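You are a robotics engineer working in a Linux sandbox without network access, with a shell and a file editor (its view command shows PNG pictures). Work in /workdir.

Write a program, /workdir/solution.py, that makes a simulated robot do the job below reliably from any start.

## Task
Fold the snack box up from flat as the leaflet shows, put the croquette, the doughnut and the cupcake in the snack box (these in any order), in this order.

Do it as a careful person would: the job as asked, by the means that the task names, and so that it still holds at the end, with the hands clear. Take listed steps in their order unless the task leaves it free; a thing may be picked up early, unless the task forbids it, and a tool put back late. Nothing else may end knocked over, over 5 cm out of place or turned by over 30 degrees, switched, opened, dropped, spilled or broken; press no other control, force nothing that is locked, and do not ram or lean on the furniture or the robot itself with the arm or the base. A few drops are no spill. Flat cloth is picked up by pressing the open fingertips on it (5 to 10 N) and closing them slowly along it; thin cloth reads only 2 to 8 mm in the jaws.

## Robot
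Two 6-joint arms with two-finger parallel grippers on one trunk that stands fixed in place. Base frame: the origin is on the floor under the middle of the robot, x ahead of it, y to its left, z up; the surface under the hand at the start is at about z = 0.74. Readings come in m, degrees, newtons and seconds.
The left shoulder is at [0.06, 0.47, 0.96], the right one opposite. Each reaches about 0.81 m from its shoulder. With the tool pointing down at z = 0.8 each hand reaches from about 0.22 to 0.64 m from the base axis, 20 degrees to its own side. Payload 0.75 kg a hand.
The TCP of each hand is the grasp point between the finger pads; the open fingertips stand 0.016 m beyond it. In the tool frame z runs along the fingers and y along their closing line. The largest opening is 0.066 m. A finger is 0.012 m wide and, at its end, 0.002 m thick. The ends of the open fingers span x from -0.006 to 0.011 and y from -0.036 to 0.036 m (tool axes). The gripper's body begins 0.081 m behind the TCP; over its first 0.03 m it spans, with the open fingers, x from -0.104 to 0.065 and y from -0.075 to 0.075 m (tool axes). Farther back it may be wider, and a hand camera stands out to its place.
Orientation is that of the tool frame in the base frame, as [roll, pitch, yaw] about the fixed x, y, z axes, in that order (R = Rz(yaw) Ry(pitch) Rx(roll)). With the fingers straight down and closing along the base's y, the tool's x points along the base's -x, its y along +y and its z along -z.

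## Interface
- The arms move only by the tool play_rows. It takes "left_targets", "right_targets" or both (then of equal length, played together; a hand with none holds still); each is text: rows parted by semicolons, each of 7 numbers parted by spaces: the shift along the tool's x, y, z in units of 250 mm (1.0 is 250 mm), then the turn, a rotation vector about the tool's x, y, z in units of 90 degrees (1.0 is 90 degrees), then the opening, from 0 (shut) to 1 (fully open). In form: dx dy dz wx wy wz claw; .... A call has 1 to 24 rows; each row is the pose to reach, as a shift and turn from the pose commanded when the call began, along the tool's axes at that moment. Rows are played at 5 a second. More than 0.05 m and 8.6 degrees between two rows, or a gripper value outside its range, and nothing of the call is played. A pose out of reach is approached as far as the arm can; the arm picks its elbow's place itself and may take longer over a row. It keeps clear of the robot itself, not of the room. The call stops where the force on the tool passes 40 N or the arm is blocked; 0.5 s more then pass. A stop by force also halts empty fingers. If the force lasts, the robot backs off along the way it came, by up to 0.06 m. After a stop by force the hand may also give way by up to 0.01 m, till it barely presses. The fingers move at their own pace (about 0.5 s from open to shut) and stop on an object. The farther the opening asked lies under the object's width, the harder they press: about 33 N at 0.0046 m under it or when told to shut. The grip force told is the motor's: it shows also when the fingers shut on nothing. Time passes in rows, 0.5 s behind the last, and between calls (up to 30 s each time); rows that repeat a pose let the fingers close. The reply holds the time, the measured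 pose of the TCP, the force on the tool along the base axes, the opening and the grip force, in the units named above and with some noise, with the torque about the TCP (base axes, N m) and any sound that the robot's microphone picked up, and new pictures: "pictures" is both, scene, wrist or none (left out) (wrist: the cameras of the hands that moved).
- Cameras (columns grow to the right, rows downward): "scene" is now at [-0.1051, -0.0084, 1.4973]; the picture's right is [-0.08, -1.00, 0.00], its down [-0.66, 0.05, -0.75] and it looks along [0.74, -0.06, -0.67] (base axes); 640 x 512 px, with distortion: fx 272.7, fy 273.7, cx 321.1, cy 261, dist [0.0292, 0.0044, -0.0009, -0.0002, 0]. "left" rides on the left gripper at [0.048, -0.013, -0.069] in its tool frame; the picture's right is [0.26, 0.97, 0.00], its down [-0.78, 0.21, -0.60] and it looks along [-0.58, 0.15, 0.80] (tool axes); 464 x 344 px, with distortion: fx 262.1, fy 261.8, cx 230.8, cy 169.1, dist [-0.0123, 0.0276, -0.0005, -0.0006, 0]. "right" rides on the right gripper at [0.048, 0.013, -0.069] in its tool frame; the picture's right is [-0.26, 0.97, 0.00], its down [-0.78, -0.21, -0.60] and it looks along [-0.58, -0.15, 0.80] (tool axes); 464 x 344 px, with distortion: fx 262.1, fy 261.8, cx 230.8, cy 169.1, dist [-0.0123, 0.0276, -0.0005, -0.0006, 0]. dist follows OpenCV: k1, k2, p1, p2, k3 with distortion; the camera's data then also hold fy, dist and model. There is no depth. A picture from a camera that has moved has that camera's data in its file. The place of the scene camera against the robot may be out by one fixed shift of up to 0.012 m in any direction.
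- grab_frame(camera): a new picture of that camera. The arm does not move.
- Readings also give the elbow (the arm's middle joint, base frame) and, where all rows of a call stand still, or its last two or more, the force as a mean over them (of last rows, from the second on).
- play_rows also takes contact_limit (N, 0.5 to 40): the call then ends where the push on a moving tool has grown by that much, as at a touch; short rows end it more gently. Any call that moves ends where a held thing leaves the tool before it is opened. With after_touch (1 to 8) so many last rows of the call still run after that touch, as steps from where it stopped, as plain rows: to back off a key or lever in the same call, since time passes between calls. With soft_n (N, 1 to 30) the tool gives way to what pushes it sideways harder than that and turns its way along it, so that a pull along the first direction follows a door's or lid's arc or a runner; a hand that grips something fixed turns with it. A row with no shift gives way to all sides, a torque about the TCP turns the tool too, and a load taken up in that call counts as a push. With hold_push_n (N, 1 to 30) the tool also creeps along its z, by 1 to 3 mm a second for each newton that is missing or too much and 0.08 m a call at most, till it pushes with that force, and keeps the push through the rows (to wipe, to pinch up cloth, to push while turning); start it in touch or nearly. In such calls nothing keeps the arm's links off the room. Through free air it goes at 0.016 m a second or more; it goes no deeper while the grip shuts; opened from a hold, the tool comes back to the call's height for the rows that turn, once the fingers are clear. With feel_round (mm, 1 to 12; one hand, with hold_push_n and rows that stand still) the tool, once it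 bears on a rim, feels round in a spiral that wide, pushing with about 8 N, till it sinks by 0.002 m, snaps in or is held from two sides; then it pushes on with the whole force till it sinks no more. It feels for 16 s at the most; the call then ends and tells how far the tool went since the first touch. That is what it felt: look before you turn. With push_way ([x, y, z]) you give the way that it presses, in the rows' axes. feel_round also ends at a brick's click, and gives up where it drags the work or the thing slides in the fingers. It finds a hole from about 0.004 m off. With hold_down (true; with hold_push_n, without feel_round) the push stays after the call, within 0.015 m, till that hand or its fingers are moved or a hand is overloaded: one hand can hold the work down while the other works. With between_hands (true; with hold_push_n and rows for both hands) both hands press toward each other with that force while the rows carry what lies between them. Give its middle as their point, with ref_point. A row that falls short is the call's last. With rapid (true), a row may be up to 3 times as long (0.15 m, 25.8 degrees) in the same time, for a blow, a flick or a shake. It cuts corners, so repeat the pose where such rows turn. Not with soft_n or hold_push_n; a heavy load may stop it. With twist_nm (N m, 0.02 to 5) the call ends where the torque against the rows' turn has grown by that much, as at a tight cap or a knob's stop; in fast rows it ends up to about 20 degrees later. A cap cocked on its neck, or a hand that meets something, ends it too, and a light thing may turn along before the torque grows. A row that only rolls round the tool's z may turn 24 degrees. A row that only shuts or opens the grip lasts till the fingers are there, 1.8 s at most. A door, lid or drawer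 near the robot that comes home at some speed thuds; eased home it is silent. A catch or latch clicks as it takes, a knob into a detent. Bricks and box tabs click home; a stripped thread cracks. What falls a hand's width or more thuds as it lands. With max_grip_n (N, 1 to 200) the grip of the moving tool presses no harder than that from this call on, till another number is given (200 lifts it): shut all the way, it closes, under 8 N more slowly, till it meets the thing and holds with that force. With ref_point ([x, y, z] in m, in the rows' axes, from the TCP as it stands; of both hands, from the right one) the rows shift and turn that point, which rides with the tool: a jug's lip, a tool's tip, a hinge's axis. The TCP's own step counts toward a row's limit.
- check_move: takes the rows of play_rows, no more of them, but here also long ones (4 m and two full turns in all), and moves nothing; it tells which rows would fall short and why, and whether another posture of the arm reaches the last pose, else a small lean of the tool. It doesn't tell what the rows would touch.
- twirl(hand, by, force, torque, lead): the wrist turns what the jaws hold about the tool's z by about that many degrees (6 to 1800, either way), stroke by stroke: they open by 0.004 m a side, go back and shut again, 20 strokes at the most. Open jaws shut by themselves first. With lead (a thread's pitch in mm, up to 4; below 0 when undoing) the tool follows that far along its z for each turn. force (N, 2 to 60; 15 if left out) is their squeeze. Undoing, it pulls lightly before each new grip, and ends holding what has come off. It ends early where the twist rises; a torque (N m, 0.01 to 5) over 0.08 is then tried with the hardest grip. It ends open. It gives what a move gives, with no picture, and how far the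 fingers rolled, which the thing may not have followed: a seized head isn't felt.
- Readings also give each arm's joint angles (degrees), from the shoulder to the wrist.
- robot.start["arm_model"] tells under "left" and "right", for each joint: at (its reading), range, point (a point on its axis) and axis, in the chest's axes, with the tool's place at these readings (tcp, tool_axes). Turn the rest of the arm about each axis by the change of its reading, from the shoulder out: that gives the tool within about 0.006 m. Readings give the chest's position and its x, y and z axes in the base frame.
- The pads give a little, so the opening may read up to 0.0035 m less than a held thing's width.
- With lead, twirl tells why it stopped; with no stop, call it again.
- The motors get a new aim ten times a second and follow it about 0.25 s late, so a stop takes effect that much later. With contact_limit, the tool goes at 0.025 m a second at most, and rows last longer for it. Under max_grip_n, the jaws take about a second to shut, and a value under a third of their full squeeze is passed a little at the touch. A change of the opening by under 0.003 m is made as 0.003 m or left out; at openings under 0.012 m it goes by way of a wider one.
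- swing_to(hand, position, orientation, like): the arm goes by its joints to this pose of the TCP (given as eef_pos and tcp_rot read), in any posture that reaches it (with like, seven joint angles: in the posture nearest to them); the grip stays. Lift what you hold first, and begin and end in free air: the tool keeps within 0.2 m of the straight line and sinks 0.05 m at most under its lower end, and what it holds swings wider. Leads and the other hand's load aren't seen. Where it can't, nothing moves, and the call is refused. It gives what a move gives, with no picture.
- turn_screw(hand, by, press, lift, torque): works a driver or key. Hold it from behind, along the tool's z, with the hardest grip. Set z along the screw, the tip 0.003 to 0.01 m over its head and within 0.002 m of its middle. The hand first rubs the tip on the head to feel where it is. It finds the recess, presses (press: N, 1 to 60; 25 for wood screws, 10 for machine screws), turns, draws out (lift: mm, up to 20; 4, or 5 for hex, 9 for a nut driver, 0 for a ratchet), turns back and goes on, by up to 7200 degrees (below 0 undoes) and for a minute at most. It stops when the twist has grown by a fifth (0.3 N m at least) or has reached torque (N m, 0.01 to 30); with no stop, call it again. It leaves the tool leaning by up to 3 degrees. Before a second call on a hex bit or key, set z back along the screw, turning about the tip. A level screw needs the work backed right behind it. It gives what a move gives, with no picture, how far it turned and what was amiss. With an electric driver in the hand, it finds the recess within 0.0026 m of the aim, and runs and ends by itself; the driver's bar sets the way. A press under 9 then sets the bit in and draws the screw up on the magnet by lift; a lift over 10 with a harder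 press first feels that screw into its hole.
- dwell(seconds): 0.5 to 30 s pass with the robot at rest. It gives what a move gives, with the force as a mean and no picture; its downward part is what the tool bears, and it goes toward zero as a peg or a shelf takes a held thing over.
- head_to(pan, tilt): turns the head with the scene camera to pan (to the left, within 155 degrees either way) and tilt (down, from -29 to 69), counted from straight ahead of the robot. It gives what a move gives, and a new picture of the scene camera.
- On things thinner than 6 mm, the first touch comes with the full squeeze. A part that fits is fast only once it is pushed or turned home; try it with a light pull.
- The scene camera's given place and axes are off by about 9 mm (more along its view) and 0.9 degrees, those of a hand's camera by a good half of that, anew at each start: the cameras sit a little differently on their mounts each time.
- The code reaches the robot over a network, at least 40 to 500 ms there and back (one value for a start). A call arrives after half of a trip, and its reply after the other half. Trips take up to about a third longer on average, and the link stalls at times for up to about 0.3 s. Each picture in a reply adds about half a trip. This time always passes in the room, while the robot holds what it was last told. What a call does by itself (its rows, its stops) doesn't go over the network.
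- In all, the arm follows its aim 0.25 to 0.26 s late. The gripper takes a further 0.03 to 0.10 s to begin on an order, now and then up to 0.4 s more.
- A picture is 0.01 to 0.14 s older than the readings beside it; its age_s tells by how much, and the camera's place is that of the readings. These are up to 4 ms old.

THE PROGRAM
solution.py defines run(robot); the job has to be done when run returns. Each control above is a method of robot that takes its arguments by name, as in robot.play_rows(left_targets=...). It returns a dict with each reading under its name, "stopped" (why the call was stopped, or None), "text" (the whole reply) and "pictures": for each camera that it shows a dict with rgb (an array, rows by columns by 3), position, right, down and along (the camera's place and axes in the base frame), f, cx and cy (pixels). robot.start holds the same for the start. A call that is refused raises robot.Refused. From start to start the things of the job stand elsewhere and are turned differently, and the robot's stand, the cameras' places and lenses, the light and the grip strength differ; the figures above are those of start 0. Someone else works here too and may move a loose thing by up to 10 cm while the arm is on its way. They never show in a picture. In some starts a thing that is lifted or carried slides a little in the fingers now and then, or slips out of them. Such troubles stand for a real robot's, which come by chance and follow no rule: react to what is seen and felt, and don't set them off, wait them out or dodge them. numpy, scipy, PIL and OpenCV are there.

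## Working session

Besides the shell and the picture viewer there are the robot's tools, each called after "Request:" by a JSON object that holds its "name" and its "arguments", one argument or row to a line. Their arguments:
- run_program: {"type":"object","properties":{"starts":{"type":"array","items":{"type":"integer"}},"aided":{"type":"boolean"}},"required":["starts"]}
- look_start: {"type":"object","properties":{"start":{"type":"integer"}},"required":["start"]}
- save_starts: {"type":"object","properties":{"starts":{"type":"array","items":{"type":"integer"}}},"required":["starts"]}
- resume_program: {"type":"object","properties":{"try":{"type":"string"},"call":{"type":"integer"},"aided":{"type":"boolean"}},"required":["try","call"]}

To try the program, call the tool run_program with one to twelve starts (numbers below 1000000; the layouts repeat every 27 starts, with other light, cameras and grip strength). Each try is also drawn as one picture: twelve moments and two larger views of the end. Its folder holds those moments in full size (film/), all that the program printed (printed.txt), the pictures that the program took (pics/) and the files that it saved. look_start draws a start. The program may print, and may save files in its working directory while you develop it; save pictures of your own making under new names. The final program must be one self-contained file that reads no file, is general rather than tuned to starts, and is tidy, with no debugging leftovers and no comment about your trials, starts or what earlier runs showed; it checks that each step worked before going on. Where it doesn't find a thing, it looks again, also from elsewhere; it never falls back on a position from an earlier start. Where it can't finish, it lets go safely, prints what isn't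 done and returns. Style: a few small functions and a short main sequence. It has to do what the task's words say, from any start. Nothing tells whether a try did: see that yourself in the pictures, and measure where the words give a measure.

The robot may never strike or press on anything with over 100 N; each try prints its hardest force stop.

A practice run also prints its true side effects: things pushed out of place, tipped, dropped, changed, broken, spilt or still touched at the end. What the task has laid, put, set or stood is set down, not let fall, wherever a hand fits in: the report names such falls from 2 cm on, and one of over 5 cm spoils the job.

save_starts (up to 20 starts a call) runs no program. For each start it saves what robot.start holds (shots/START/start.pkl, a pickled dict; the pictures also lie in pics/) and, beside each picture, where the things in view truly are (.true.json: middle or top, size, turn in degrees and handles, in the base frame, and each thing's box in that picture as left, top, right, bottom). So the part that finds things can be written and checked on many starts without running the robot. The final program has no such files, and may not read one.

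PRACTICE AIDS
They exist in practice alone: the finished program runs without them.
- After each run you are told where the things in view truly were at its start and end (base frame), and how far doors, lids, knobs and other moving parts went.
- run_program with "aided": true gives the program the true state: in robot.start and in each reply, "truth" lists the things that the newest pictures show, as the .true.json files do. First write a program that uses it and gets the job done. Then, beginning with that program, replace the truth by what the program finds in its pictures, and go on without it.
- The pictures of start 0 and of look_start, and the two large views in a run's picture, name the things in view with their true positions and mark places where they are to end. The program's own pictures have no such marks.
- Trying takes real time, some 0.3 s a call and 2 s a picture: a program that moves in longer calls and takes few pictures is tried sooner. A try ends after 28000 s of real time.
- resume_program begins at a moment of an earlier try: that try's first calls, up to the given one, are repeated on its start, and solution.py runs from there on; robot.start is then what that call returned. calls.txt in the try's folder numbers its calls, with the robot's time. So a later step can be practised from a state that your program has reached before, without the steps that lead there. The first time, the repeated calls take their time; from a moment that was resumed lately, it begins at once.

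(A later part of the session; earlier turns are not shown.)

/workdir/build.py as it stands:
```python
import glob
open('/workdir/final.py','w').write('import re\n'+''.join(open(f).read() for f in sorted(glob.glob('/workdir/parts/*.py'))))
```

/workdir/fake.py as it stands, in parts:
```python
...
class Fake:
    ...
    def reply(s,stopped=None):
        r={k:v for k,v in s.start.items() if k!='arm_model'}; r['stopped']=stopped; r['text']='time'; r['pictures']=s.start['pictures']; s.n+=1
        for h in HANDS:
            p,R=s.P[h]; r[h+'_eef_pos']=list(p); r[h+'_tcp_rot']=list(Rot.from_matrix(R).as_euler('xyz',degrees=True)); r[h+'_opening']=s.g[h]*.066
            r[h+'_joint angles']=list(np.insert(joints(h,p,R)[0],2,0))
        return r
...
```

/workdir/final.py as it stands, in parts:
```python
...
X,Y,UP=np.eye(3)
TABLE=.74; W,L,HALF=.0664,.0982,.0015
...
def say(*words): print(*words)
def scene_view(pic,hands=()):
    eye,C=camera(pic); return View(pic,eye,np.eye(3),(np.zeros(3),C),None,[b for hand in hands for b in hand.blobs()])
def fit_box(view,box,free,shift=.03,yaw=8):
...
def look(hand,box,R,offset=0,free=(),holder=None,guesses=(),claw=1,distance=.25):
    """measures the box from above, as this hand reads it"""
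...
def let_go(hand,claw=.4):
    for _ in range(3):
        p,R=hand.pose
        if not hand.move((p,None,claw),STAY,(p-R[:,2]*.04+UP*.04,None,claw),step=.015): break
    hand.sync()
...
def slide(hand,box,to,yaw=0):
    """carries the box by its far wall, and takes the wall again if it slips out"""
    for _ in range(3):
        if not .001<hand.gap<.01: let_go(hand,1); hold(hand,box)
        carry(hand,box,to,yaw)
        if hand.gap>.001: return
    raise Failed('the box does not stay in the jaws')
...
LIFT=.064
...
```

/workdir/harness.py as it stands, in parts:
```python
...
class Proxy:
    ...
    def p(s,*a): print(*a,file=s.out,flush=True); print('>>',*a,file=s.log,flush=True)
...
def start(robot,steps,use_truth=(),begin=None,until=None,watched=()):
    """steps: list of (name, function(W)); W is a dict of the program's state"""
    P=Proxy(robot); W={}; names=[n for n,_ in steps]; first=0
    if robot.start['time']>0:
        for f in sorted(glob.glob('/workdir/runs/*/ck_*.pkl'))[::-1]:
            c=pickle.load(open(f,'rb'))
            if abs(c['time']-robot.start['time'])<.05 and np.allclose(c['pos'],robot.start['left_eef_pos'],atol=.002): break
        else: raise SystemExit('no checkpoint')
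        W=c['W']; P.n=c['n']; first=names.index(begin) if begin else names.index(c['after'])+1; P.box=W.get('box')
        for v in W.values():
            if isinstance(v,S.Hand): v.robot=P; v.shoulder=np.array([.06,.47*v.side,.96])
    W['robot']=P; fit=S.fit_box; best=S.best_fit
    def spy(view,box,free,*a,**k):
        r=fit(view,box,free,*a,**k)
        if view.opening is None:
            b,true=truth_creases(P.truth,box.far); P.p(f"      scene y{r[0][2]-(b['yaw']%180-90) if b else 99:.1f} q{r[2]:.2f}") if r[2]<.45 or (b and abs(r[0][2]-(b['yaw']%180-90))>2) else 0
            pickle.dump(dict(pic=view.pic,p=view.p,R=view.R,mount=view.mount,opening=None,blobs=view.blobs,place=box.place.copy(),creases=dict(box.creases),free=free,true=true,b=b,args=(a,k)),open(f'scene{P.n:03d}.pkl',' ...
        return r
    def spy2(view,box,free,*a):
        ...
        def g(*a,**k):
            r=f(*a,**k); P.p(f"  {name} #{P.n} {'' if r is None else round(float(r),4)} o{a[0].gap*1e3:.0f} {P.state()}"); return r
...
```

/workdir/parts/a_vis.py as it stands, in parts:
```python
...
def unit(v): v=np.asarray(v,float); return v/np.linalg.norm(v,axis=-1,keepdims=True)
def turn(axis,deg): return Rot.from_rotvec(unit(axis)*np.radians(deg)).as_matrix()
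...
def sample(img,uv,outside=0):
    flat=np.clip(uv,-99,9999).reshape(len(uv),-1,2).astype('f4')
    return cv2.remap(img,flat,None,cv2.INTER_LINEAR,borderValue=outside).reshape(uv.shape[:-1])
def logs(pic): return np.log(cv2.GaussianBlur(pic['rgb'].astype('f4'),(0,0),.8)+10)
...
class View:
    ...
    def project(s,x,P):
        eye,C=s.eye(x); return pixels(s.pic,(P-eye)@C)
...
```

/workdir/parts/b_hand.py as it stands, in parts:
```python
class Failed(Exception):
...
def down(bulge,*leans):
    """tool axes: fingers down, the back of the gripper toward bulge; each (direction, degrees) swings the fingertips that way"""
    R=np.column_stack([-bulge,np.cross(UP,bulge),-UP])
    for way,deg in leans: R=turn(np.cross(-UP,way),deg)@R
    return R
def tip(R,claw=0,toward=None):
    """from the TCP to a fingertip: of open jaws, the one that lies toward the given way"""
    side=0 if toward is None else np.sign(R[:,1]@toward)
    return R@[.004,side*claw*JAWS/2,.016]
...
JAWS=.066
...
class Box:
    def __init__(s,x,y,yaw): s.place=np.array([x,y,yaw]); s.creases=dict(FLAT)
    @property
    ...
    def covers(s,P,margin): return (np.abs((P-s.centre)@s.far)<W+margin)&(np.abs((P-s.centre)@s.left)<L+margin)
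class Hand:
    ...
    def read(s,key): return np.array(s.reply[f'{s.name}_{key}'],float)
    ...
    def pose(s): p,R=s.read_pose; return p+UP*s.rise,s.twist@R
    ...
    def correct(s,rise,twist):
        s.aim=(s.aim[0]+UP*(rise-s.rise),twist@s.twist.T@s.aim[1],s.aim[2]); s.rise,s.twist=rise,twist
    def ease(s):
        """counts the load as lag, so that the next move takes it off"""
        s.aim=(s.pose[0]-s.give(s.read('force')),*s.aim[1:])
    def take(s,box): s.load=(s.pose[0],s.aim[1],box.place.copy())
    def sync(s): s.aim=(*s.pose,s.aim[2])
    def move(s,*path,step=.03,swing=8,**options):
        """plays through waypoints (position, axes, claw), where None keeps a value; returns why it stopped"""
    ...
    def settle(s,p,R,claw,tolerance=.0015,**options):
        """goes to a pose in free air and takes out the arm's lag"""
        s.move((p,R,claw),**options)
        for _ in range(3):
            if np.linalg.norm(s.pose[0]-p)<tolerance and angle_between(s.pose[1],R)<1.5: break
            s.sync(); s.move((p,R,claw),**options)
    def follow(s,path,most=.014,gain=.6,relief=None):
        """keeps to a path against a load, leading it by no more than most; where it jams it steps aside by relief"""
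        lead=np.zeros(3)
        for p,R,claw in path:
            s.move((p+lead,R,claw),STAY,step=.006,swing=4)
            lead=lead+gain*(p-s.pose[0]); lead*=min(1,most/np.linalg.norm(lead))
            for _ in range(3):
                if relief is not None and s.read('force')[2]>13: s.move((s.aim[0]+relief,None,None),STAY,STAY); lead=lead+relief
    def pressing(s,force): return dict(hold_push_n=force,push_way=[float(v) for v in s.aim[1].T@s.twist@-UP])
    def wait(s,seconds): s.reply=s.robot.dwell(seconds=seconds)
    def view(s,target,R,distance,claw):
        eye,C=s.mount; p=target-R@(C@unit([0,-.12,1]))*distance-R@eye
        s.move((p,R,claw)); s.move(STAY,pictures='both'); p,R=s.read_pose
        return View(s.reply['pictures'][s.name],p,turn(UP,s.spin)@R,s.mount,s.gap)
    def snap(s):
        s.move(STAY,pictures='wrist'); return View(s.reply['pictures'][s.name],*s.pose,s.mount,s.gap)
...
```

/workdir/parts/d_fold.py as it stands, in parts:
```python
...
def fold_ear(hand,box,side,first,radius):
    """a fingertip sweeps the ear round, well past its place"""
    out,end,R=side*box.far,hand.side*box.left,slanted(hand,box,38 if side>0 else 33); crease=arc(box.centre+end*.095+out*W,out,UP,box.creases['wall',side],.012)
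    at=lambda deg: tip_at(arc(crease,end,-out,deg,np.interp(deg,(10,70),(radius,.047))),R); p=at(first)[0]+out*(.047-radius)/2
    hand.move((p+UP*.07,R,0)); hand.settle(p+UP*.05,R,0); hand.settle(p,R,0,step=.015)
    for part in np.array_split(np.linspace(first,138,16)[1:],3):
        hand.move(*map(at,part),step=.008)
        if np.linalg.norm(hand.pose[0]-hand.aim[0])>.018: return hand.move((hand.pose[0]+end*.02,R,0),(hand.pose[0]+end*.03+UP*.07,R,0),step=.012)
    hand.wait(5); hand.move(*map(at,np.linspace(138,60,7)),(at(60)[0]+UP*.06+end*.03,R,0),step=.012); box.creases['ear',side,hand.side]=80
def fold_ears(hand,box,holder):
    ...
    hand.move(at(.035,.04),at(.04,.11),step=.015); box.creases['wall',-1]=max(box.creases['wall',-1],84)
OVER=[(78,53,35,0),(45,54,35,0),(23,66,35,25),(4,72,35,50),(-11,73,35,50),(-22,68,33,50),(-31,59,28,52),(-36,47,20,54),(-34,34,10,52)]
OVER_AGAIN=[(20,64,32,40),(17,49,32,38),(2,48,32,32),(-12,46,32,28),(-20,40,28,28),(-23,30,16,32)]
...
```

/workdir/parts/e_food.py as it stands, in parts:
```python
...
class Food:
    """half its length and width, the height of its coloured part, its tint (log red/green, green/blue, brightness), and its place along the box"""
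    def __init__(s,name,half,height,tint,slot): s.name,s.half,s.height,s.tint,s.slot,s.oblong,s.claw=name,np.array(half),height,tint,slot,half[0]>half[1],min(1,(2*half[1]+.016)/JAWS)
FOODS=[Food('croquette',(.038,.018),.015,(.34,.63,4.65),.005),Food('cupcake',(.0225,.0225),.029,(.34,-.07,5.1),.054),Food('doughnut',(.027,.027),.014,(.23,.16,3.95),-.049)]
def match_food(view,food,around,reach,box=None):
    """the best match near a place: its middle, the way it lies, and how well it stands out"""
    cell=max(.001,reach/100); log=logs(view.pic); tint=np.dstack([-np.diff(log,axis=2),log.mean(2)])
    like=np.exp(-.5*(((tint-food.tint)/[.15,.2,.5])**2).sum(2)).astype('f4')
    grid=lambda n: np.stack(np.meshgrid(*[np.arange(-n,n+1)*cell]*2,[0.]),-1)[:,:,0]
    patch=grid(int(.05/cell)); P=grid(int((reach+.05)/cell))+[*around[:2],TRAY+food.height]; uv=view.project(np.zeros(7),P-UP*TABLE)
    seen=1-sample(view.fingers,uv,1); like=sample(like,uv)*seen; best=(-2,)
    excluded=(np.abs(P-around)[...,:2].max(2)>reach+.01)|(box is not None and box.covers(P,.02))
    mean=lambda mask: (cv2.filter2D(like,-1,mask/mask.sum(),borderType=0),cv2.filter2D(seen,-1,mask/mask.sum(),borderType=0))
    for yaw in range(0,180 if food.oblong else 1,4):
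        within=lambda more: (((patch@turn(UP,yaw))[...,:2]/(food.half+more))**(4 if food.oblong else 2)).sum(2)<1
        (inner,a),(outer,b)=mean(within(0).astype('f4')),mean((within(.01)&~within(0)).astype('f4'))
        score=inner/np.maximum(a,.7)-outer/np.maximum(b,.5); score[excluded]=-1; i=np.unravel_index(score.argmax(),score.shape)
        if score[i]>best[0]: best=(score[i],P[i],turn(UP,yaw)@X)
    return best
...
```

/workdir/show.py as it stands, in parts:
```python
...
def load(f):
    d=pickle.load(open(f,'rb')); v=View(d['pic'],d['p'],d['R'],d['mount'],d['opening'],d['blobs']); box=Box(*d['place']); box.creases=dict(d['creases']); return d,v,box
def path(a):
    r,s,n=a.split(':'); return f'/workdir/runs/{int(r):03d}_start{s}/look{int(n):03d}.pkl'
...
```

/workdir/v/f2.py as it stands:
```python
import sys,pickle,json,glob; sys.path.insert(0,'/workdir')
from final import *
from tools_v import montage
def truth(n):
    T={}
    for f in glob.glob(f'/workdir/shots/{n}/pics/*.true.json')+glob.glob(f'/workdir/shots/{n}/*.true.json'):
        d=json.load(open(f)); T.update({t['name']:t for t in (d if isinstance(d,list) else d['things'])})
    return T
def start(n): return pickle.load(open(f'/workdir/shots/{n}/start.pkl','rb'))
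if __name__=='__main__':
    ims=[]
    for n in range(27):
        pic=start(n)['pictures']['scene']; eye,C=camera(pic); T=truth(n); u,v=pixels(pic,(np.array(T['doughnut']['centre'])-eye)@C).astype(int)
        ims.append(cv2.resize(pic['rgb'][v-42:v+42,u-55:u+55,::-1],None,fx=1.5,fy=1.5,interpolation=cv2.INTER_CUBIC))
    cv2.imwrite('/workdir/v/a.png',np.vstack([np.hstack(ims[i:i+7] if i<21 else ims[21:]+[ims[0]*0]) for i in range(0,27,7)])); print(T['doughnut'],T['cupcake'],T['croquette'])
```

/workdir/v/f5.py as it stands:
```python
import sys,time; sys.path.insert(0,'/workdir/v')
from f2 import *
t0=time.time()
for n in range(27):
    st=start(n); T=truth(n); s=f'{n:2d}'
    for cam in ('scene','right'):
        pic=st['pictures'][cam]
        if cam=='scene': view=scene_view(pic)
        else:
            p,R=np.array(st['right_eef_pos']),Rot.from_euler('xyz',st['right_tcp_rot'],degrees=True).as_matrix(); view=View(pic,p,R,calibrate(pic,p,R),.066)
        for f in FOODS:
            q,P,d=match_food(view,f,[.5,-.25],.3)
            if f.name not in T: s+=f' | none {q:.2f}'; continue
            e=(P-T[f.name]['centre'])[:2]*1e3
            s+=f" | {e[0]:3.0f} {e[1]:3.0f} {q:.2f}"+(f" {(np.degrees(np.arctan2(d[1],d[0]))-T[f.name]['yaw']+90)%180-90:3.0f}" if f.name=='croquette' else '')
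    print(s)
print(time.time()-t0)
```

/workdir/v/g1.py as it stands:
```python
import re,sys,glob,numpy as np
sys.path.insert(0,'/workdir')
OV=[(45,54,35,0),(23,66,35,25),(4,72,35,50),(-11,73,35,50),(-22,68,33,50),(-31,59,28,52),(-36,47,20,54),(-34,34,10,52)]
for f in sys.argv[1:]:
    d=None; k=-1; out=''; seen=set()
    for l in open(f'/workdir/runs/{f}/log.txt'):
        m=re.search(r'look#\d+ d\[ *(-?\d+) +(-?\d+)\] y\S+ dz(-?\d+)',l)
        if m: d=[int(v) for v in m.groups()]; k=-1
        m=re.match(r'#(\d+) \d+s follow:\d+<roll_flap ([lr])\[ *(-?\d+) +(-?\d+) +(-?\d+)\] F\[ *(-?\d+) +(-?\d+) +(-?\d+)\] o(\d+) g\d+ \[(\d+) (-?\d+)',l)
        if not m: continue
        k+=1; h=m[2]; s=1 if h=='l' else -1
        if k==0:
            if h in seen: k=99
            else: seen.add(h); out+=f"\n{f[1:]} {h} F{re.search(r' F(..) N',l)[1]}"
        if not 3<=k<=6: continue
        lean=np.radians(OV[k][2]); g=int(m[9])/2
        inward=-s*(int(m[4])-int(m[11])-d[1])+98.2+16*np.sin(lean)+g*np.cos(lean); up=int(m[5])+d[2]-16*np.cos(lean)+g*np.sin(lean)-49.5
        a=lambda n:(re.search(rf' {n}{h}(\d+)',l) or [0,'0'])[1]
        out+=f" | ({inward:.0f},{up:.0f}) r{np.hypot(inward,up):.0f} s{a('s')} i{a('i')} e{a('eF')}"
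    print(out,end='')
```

```bash
cd /workdir; cat fake2.py | head -60
```

```text
"""kinematic dry run of solution.py with the box following the program's own belief"""
import sys,os,re
sys.path.insert(0,'/workdir')
src=open('/workdir/fake.py').read().split("os.makedirs")[0]; exec(src)
import final as S, harness as H
def fit(view,box,free,*a,**k): return np.r_[box.place,0,0,0,0],box.creases,1.
S.fit_box=fit; S.View.shows_folded=lambda *a: True; S.Hand.clicks=property(lambda s: s.__dict__.__setitem__("k",s.__dict__.get("k",0)+1) or s.k,lambda s,v: None)
S.find_blank=lambda r: (lambda t: S.Box(*t['centre'][:2],t['yaw']%180-90))([t for t in r.start['truth'] if t['name']=='snack box'][0])
H.truth_creases=lambda *a:(None,{})
S.Hand.gap=property(lambda s: max(float(s.read('opening')),.002 ))
os.makedirs('/tmp/fake',exist_ok=True); os.chdir('/tmp/fake')
f=Fake(int(sys.argv[1])); runpy.run_path('/workdir/solution.py')['run'](f)
print(''.join(l[:150] for l in open('out.txt') if 'look#' not in l and 'stopped in row 1 row' not in l))
```

```bash
cd /workdir && python3 - <<'E'
import re
def sub(f,a,b):
    s=open(f).read(); assert s.count(a)==1,(f,a,s.count(a)); open(f,'w').write(s.replace(a,b))
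d='parts/d_fold.py'
sub(d,"OVER=[(78,53,35,0),(45,54,35,0),(23,66,35,25),(4,72,35,50),(-11,73,35,50),(-22,68,33,50),(-31,59,28,52),(-36,47,20,54),(-34,34,10,52)]",
      "OVER=[(78,53,35,0),(45,54,35,0),(23,64,35,25),(4,68,35,50),(-8,68,35,50),(-16,64,33,50),(-21,57,29,50),(-23,49,24,50),(-25,41,17,50),(-28,32,10,50)]")
sub(d,"""    for part in np.array_split(np.linspace(first,138,16)[1:],3):
        hand.move(*map(at,part),step=.008)
        if np.linalg.norm(hand.pose[0]-hand.aim[0])>.018: return hand.move((hand.pose[0]+end*.02,R,0),(hand.pose[0]+end*.03+UP*.07,R,0),step=.012)
    hand.wait(5); hand.move(*map(at,np.linspace(138,60,7)),""","""    if not hand.follow(map(at,np.linspace(first,132,14)[1:]),most=.016,gain=.6,limit=.016):
        return hand.move((hand.pose[0]+end*.02,R,0),(hand.pose[0]+end*.03+UP*.07,R,0),step=.012)
    hand.wait(5); hand.move(*map(at,np.linspace(132,60,7)),""")
b='parts/b_hand.py'
sub(b,"def follow(s,path,most=.014,gain=.6,relief=None):","def follow(s,path,most=.014,gain=.6,relief=None,limit=np.inf):")
sub(b,"""            lead=lead+gain*(p-s.pose[0]); lead*=""","""            if np.linalg.norm(p+lead-s.pose[0])>most+limit: return False
            lead=lead+gain*(p-s.pose[0]); lead*=""")
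sub(b,"""lead=lead+relief
""","""lead=lead+relief
        return True
""")
e='parts/e_food.py'
sub(e,"its tint (log red/green, green/blue, brightness), and its place along the box","its tint (purple against green, red against blue, brightness)")
sub(e,"def __init__(s,name,half,height,tint,slot): s.name,s.half,s.height,s.tint,s.slot,s.oblong,s.claw=name,np.array(half),height,tint,slot,","def __init__(s,name,half,height,tint): s.name,s.half,s.height,s.tint,s.oblong,s.claw=name,np.array(half),height,tint,")
sub(e,"FOODS=[Food('croquette',(.038,.018),.015,(.34,.63,4.65),.005),Food('cupcake',(.0225,.0225),.029,(.34,-.07,5.1),.054),Food('doughnut',(.027,.027),.014,(.23,.16,3.95),-.049)]",
      "FOODS=CROQUETTE,CUPCAKE,DOUGHNUT=[Food('croquette',(.038,.018),.015,(-.29,.98,4.65)),Food('cupcake',(.0225,.0225),.029,(.41,.28,5.1)),Food('doughnut',(.027,.027),.014,(.07,.4,3.85))]")
sub(e,"log=logs(view.pic); tint=np.dstack([-np.diff(log,axis=2),log.mean(2)])","tint=logs(view.pic)@np.array([(1,-2,1),(1,0,-1),(1/3,1/3,1/3)]).T")
sub(e,"/[.15,.2,.5]","/[.11,.25,.5]")
E
python3 build.py; python3 v/f5.py
```

```text
Traceback (most recent call last):
  File "/workdir/v/f5.py", line 12, in <module>
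    q,P,d=match_food(view,f,[.5,-.25],.3)
          ~~~~~~~~~~^^^^^^^^^^^^^^^^^^^^^
  File "/workdir/final.py", line 491, in match_food
    excluded=(np.abs(P-around)[...,:2].max(2)>reach+.01)|(box is not None and box.covers(P,.02))
                     ~^~~~~~~
ValueError: operands could not be broadcast together with shapes (233,233,3) (2,) 
```

```bash
cd /workdir && sed -i 's/\[.5,-.25\],.3)/np.array([.5,-.25,.74]),.3)/' v/f5.py && python3 v/f5.py
```

```text
 0 |  20 -19 0.50   5 |  21 -19 0.66 |  17 -18 0.63 |   5  20 0.42   1 |   3  17 0.55 |  -1  18 0.58
 1 |  12 -19 0.52   6 |  14 -16 0.76 |  10 -17 0.49 |   0  14 0.46   2 |   2  11 0.77 |   1  10 0.50
 2 | -11   9 0.65  -2 | -15  10 0.63 | -14  10 0.47 | -20  -9 0.72  -2 | -36  -8 0.55 | -29  -8 0.43
 3 |  17  -4 0.48   3 |  13  -4 0.58 |  13  -2 0.45 | -22  -4 0.39  -5 | -20   2 0.51 | -23   1 0.43
 4 |  18  -2 0.37   2 |  16  -1 0.46 |   9   0 0.37 |  15 -26 0.41   2 |  16 -25 0.55 |   9 -24 0.41
 5 |  12  -5 0.54  -3 |  13 -10 0.61 |  13  -9 0.45 |   0  -5 0.39  -3 |   1  -4 0.54 |   1  -6 0.43
 6 | -11 -12 0.44  -1 |  -7 -12 0.57 | -12 -13 0.57 |  -8   3 0.74   3 | 410 -18 0.00 |   6  -7 0.10
 7 |  -7 -19 0.46   9 | -11 -25 0.59 |  -8 -23 0.52 |   2  23 0.49  -3 |  -5  17 0.56 |  -2  19 0.45
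 8 |   6  -3 0.58   4 |   5  -1 0.57 |   5   0 0.55 |   0 -33 0.53  -4 |   2 -34 0.68 |  -1 -30 0.52
 9 | -24 -12 0.58   6 | -19 -10 0.63 | -23 -13 0.60 |  -3 -18 0.59   2 | -10  -7 0.77 |  -5 -13 0.50
10 |   9  11 0.59   2 |   8  12 0.75 |  12   9 0.50 |  18 -16 0.54   2 |  11 -15 0.77 |  12 -18 0.53
11 | -10 -17 0.56   3 | -14 -17 0.64 | -12 -18 0.42 | -22  10 0.51   3 | -20  10 0.48 | -21   9 0.39
12 |   7   5 0.47   1 |   9   3 0.52 |   6   4 0.40 |   4 -13 0.51   1 |  18 -12 0.49 |   6 -11 0.41
13 |  -2 -12 0.74   0 |  -5 -15 0.71 |  -4 -15 0.60 | -17  15 0.76  -4 | -29  24 0.50 | -25  18 0.50
14 |  -9  20 0.41   5 |  -6  20 0.64 |  -9  21 0.46 |   0 -13 0.33   9 |  21 -25 0.08 |   3 -15 0.48
15 | -11  14 0.49   7 | -19  15 0.18 | -12  14 0.27 |   1   8 0.59  -1 |   2   9 0.44 |  -0   8 0.43
16 |   0  -8 0.60   6 |  -1   0 0.10 |  -2  -6 0.39 |  36 -23 0.66  10 |  50 -18 0.34 |  40 -24 0.36
17 |  27  23 0.69   4 |  29  25 0.65 |  27  24 0.57 |  12   5 0.84  -4 |  11  -2 0.70 |   9   0 0.58
18 | -11   7 0.56  -1 | -13   7 0.63 | -12   7 0.56 |  49 -20 0.47  -9 |  29  -5 0.55 |  30 -14 0.34
19 |  27 -15 0.50  -1 |  32 -23 0.48 |  29 -19 0.41 |  -9   3 0.63  -1 | -67  85 0.00 | -16   5 0.42
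20 |   6  15 0.60  -2 |   7  13 0.61 |   6  13 0.61 | -15   3 0.81  -2 |  -5   1 0.81 | -12   1 0.62
21 |  -5   2 0.52  -6 |  -7   4 0.57 |  -8   4 0.41 | 241 191 0.00  50 | 410 -68 0.00 | 130 109 0.02
22 |  -3   2 0.50   0 |  -4  -2 0.54 |  -3   3 0.35 |  18 -13 0.58   0 |   8  -5 0.70 |  12  -9 0.48
23 |  24 -14 0.55   4 | -464 239 0.02 |  30 -14 0.46 |  18 -17 0.62   4 |  22 -19 0.43 |  21 -20 0.34
24 |  -7  -3 0.43   4 |  -5  -2 0.55 | -11   2 0.56 |  32 -21 0.04  20 |  64 -167 0.00 | 424 -265 0.04
25 |   9 -16 0.48  -8 |   7 -11 0.75 |   8 -14 0.53 |   6  -7 0.58   0 |  28 -89 0.01 |   5  -8 0.46
26 |  -8   0 0.59   7 | -13   0 0.33 | -11   1 0.34 |   4   6 0.67   3 |   2   6 0.41 |  -2   4 0.34
59.05854392051697
```

```bash
cd /workdir && cat v/f2.py | head -20; cat > v/f8.py <<'E'
import sys,json,glob; sys.path.insert(0,'/workdir/v')
from f2 import *
rows=[]
M=np.array([(1,-2,1),(1,0,-1),(1/3,1/3,1/3)]).T
for n in (14,15,16,23,26,0,13,17):
    st=start(n); row=[]
    for cam in ('scene','right'):
        pic=st['pictures'][cam]
        T={t['name']:t for t in (lambda j: j if isinstance(j,list) else j.get('things',j))(json.load(open(glob.glob(f'/workdir/shots/{n}/pics/*{cam}.true.json')[0])))}
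        t=T.get('cupcake')
        if not t: row.append(np.zeros((120,120,3),'u1')); continue
        b=[v for k,v in t.items() if 'box' in k or 'pixel' in k][0]; cx,cy=(b[0]+b[2])/2,(b[1]+b[3])/2
        c=cv2.getRectSubPix(np.ascontiguousarray(pic['rgb']),(50,50),(cx,cy)); row.append(cv2.resize(c,(120,120)))
        f=(logs(pic)@M)[int(cy)-12:int(cy)+12,int(cx)-12:int(cx)+12].reshape(-1,3)
        if len(f): k=f[:,0]>np.percentile(f[:,0],85); print(n,cam,f[k].mean(0).round(2))
    rows.append(np.vstack(row))
cv2.imwrite('v/a.png',np.hstack(rows)[...,::-1])
E
python3 v/f8.py
```

```text
import sys,pickle,json,glob; sys.path.insert(0,'/workdir')
from final import *
from tools_v import montage
def truth(n):
    T={}
    for f in glob.glob(f'/workdir/shots/{n}/pics/*.true.json')+glob.glob(f'/workdir/shots/{n}/*.true.json'):
        d=json.load(open(f)); T.update({t['name']:t for t in (d if isinstance(d,list) else d['things'])})
    return T
def start(n): return pickle.load(open(f'/workdir/shots/{n}/start.pkl','rb'))
if __name__=='__main__':
    ims=[]
    for n in range(27):
        pic=start(n)['pictures']['scene']; eye,C=camera(pic); T=truth(n); u,v=pixels(pic,(np.array(T['doughnut']['centre'])-eye)@C).astype(int)
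        ims.append(cv2.resize(pic['rgb'][v-42:v+42,u-55:u+55,::-1],None,fx=1.5,fy=1.5,interpolation=cv2.INTER_CUBIC))
    cv2.imwrite('/workdir/v/a.png',np.vstack([np.hstack(ims[i:i+7] if i<21 else ims[21:]+[ims[0]*0]) for i in range(0,27,7)])); print(T['doughnut'],T['cupcake'],T['croquette'])
14 scene [0.38 0.33 4.96]
15 scene [0.18 0.22 5.2 ]
15 right [0.45 0.35 4.81]
16 scene [0.19 0.13 5.13]
16 right [0.48 0.34 4.98]
23 scene [0.05 0.14 4.04]
23 right [0.5  0.28 5.02]
26 scene [0.29 0.09 5.2 ]
26 right [0.51 0.22 4.96]
0 scene [0.46 0.27 4.99]
0 right [0.52 0.49 4.91]
13 scene [0.47 0.26 5.12]
17 scene [0.34 0.27 5.06]
17 right [0.5  0.35 4.87]
```

View /workdir/v/a.png

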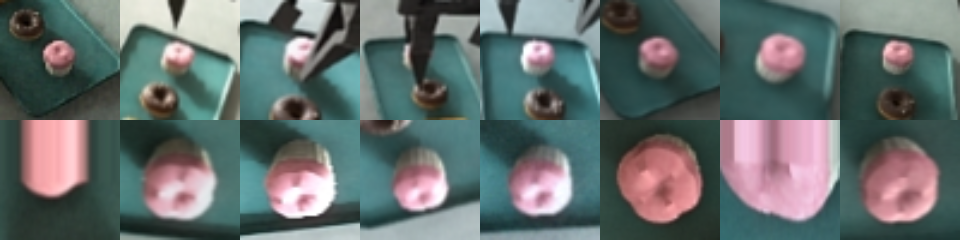

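```bash
cd /workdir && cat > parts/e_food.py <<'E'
TRAY=TABLE+.004; LIFT=.064
class Food:
    """half its length and width, the height of its coloured part, its tint (purple against green, red against blue, brightness) and how the first varies"""
    def __init__(s,name,half,height,tint,spread): s.name,s.half,s.height,s.tint,s.spread,s.oblong,s.claw=name,np.array(half),height,tint,spread,half[0]>half[1],min(1,(2*half[1]+.016)/JAWS)
FOODS=CROQUETTE,CUPCAKE,DOUGHNUT=[Food('croquette',(.038,.018),.015,(-.29,.98,4.65),.16),Food('cupcake',(.0225,.0225),.029,(.38,.26,5.1),.19),Food('doughnut',(.027,.027),.014,(.07,.4,3.85),.11)]
def match_food(view,food,around,reach,box=None):
    """the best match near a place: how well it stands out, its middle and the way it lies"""
    cell=max(.001,reach/100); tint=logs(view.pic)@np.array([(1,-2,1),(1,0,-1),(1/3,1/3,1/3)]).T
    like=np.exp(-.5*(((tint-food.tint)/[food.spread,.27,.5])**2).sum(2)).astype('f4')
    grid=lambda n: np.stack(np.meshgrid(*[np.arange(-n,n+1)*cell]*2,[0.]),-1)[:,:,0]
    patch=grid(int(.05/cell)); P=grid(int((reach+.05)/cell))+[*around[:2],TRAY+food.height]; uv=view.project(np.zeros(7),P-UP*TABLE)
    seen=1-sample(view.fingers,uv,1); like=sample(like,uv)*seen; best=(-2,)
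    excluded=(np.abs(P-around)[...,:2].max(2)>reach+.01)|(box is not None and box.covers(P,.02))
    mean=lambda mask: (cv2.filter2D(like,-1,mask/mask.sum(),borderType=0),cv2.filter2D(seen,-1,mask/mask.sum(),borderType=0))
    for yaw in range(0,180 if food.oblong else 1,4):
        within=lambda more: (((patch@turn(UP,yaw))[...,:2]/(food.half+more))**(4 if food.oblong else 2)).sum(2)<1
        (inner,a),(outer,b)=mean(within(0).astype('f4')),mean((within(.01)&~within(0)).astype('f4'))
        score=inner/np.maximum(a,.7)-outer/np.maximum(b,.5); score[excluded]=-1; i=np.unravel_index(score.argmax(),score.shape)
        if score[i]>best[0]: best=(score[i],P[i],turn(UP,yaw)@X)
    return best
def reaching(hand,point,R):
    """leans the tool outward as far as the arm's reach asks for"""
    out=(point-hand.shoulder)*[1,1,0]
    for _ in range(35):
        if np.linalg.norm((out-R[:,2]*.2)[:2])>.578: R=turn(np.cross(-UP,out),1)@R
    return R
def outward(hand,point): return unit((point-hand.shoulder)*[1,1,0])
def survey(hand,box,food):
    """looks over the right half of the table from one place after another"""
    for spot in np.array([(.47,-.27,TRAY),(.4,-.4,TRAY),(.58,-.24,TRAY),(.42,-.14,TRAY)]):
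        for view in (hand.view(spot,down(outward(hand,spot)),.33,1),scene_view(hand.reply['pictures']['scene'])):
            score,at,way=match_food(view,food,spot,.18,box)
            say(f'   survey {food.name} q{score:.2f} {at*1e3}')
            if score>.3: return at,way
    raise Failed(f'the {food.name} is not to be seen')
def hover(hand,at,bulge,height):
    """a picture from this high over a place"""
    R=reaching(hand,at,down(bulge)); p=at-R[:,2]*height+R[:,0]*(.004+.4*(height-.042)); p[0]=max(p[0],min(at[0],.29))
    hand.settle(p,R,1,tolerance=height/15)
    return hand.snap()
def home_in(hand,food,at,way,others):
    """comes down over the food, looking from ever closer; returns its place and the way for the gripper's back, or None if it is gone"""
    for height,reach in ((.16,.1),(.085,.07),(.042,.03)):
        way=way*np.sign(way@outward(hand,at)); view=hover(hand,at,way,height); score,seen,lie=match_food(view,food,at,reach)
        say(f'   {food.name} h{height} q{score:.2f} {seen*1e3}')
        if score<.22 or np.linalg.norm((seen-at)[:2])>height*.45: return None
        at=seen
        if food.oblong: way=lie*np.sign(lie@way)
        elif height>.05:
            for score,beside,_ in (match_food(view,other,at,.075) for other in others):
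                if score>.3 and np.linalg.norm(beside-at)<.075: way=unit((beside-at)*[1,1,0])
    return at,way
def pick(hand,food,at,R):
    """straddles the food, feels for the tray and grips lightly"""
    level=lambda up: (at-R[:,0]*.004+R[:,2]*((TRAY+up-at[2]-tip(R)[2])/R[2,2]),R,food.claw)
    hand.settle(*level(food.height+.022)); hand.follow([level(up) for up in np.linspace(food.height+.015,.012,4)],most=.01,gain=.8)
    hand.shift(R[:,2]*.03,step=.0025,contact_limit=3); hand.ease()
    say('   touch',(hand.pose[0]-level(0)[0])@R*1e3)
    if hand.pose[0][2]>level(.008)[0][2]: return False
    hand.shift(UP*food.height/3); hand.move(*[(None,None,0)]*8,max_grip_n=4)
    say('   grip',hand.gap,hand.read('grip_force'))
    return hand.gap>.02
def set_down(hand,food,p,R):
    hand.follow([(p+UP*up,R,0) for up in (.05,.038,.026,.014)],most=.01,gain=.8); hand.shift(-UP*.025,step=.0025,contact_limit=3)
    say('   set',(hand.pose[0]-p)*1e3,hand.gap)
    hand.move(*[(None,None,food.claw)]*3); hand.ease(); hand.shift(-R[:,2]*.075,step=.012); hand.sync()
def seen_by_head(hand,box,last=None):
    """where the head camera has the box; the place it last had is tried first"""
    view=scene_view(hand.robot.grab_frame(camera='scene')['pictures']['scene'],[hand]); guess=Box(*(box.place if last is None else last)); guess.creases=box.creases
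    for shift,yaw,least in ((.025 if last is None else .005,3,.4),(.11,15,.5)):
        x,_,share=fit_box(view,guess,[],shift,yaw)
        say('   head',x[:2]*1e3,round(x[2],1),round(share,2))
        if share>least: return x[:3]
def bring_box(hand,box,spot):
    """turns the box lengthwise and slides it to where the hand reaches all of its floor"""
    slide(hand,box,[.39,.09],-90); seen=seen_by_head(hand,box)
    if seen is not None: box.place[:2]=seen[:2]; hand.take(box)
    slide(hand,box,spot,-90); let_go(hand)
def deliver(hand,box,food,at,way,R,slot,bulge,corrections):
    """carries the gripped food to its place in the box; if the box has been moved meanwhile, it goes back where it lay"""
    start=hand.pose[0]; middle=(at-start)@R*[1,0,1]; slot=slot+UP*(2*HALF+food.height)
    hand.settle(start+UP*LIFT,R,0,step=.015,tolerance=.004)
    hand.correct(*corrections); S=reaching(hand,slot,down(bulge)@down(way).T@R); p=slot-S@middle
    if hand.gap>.02: hand.settle(p+UP*LIFT,S,0,step=.02,swing=6,tolerance=.003)
    if hand.gap<.02: return
    now=None if box.seen is None else seen_by_head(hand,box,box.seen)
    if now is not None and np.linalg.norm((now-box.seen)[:2])>.015:
        box.place+=now-box.seen; p,S=start,R; hand.settle(p+UP*LIFT,S,0,step=.02,swing=6,tolerance=.003)
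    set_down(hand,food,p,S)
def contents(hand,box,bulge):
    """looks into the box: the foods that lie in it, with their places"""
    view,x=look(hand,box,reaching(hand,box.centre,down(bulge)),bulge*.015,distance=.29); box.seen=seen_by_head(hand,box); view=hand.snap(); inside={}
    for food in box.served:
        score,at,_=match_food(view,food,box.centre,.08)
        say(f'   in box {food.name} q{score:.2f}',(at-box.centre)@box.left*1e3,(at-box.centre)@box.far*1e3)
        if score>.2 and box.covers(at,-.018): inside[food]=at
    return inside
def free_place(hand,box,food,inside):
    """the croquette goes across the middle and the others beside it, where it serves as a landmark from close by"""
    if CROQUETTE not in inside: return box.centre
    along=lambda other: (inside[other]-box.centre)@box.left; middle=along(CROQUETTE)
    side=np.copysign(1,middle) if food is CUPCAKE else -np.copysign(1,along(CUPCAKE)-middle) if CUPCAKE in inside else -np.copysign(1,middle)
    score,near,_=match_food(hover(hand,inside[CROQUETTE],box.left,.085),CROQUETTE,inside[CROQUETTE],.03); hand.shift(UP*.04)
    say(f'   landmark q{score:.2f}',(near-inside[CROQUETTE])*1e3,'side',side,round(middle*1e3))
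    return box.centre+(near-inside[CROQUETTE])*(score>.25)+box.left*(middle+side*.1055)/2
def pack(hand,box,food,others):
    bulge=lambda: -box.far if food.oblong else box.left
    for attempt in range(7):
        inside=contents(hand,box,bulge()); corrections=hand.rise,hand.twist
        if food in inside: return
        slot=free_place(hand,box,food,inside); at,way=survey(hand,box,food); hand.correct(0,turn(UP,hand.spin))
        found=home_in(hand,food,at,way if food.oblong else turn(UP,(0,0,50,-50,0,50,0)[attempt])@outward(hand,at),others)
        if found:
            at,way=found; R=reaching(hand,at,down(way))
            if pick(hand,food,at,R): box.served.add(food); deliver(hand,box,food,at,way,R,slot,bulge(),corrections)
        hand.move((None,None,food.claw),(hand.pose[0]*[1,1,0]+UP*.88,None,food.claw),step=.015)
    raise Failed(f'the {food.name} does not get into the box')
E
sed -i 's/s.place=np.array(\[x,y,yaw\]); s.creases=dict(FLAT)/s.place=np.array([x,y,yaw]); s.creases=dict(FLAT); s.served=set(); s.seen=None/' parts/b_hand.py
python3 - <<'E'
s=open('/workdir/harness.py').read()
s=s.replace("P.box=W.get('box')\n        for v in W.values():","P.box=W.get('box')\n        if P.box: P.box.served={f for f in S.FOODS if f.name in [g.name for g in getattr(P.box,'served',[])]}\n        for v in W.values():")
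open('/workdir/harness.py','w').write(s)
E
grep -n served harness.py; python3 build.py; python3 v/f5.py | awk '{print $1,$5,$10,$14,"|",$18,$23,$27}' | tr '\n' ';'
```

```text
51:        if P.box: P.box.served={f for f in S.FOODS if f.name in [g.name for g in getattr(P.box,'served',[])]}
0 0.52 0.60 0.63 | 0.49 0.57 0.60;1 0.54 0.71 0.49 | 0.51 0.78 0.51;2 0.67 0.60 0.48 | 0.75 0.61 0.44;3 0.50 0.60 0.46 | 0.42 0.59 0.43;4 0.42 0.48 0.38 | 0.47 0.62 0.42;5 0.58 0.59 0.45 | 0.46 0.57 0.44;6 0.48 0.60 0.58 | 0.75 0.02 0.10;7 0.49 0.54 0.53 | 0.63 0.65 0.46;8 0.61 0.57 0.56 | 0.59 0.65 0.53;9 0.59 0.59 0.61 | 0.60 0.73 0.50;10 0.61 0.69 0.50 | 0.59 0.73 0.53;11 0.57 0.64 0.42 | 0.54 0.59 0.39;12 0.51 0.51 0.40 | 0.58 0.50 0.41;13 0.75 0.62 0.61 | 0.81 0.58 0.51;14 0.44 0.69 0.47 | 0.36 0.11 0.49;15 0.51 0.36 0.28 | 0.63 0.53 0.43;16 0.60 0.22 0.39 | 0.65 0.37 0.37;17 0.69 0.63 0.58 | 0.86 0.67 0.58;18 0.59 0.60 0.57 | 0.49 0.55 0.35;19 0.54 0.48 0.42 | 0.69 0.09 0.43;20 0.63 0.59 0.62 | 0.81 0.75 0.63;21 0.57 0.58 0.42 | 0.00 0.01 0.02;22 0.57 0.65 0.36 | 0.61 0.69 0.48;23 0.56 0.08 0.47 | 0.62 0.45 0.35;24 0.56 0.54 0.57 | 0.04 0.02 0.04;25 0.49 0.63 0.53 | 0.60 0.08 0.46;26 0.60 0.42 0.35 | 0.68 0.47 0.35;62.53512644767761    |   ;
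```

```bash
cd /workdir && sed -i 's/^OV=.*/from final import OVER; OV=OVER[1:]/' v/g1.py && timeout 500 python3 fake2.py 0 2>&1 | tail -8 | cut -c1-200
```

```text
   head [392.  25.] -90.0 1.0
   survey croquette q0.40 [ 506. -225.  759.]
   croquette h0.16 q0.29 [ 562. -281.  759.]
   head [392.  25.] -90.0 1.0
   survey croquette q0.40 [ 506. -225.  759.]
   croquette h0.16 q0.29 [ 562. -281.  759.]
FAILED food0 the croquette does not get into the box 
```

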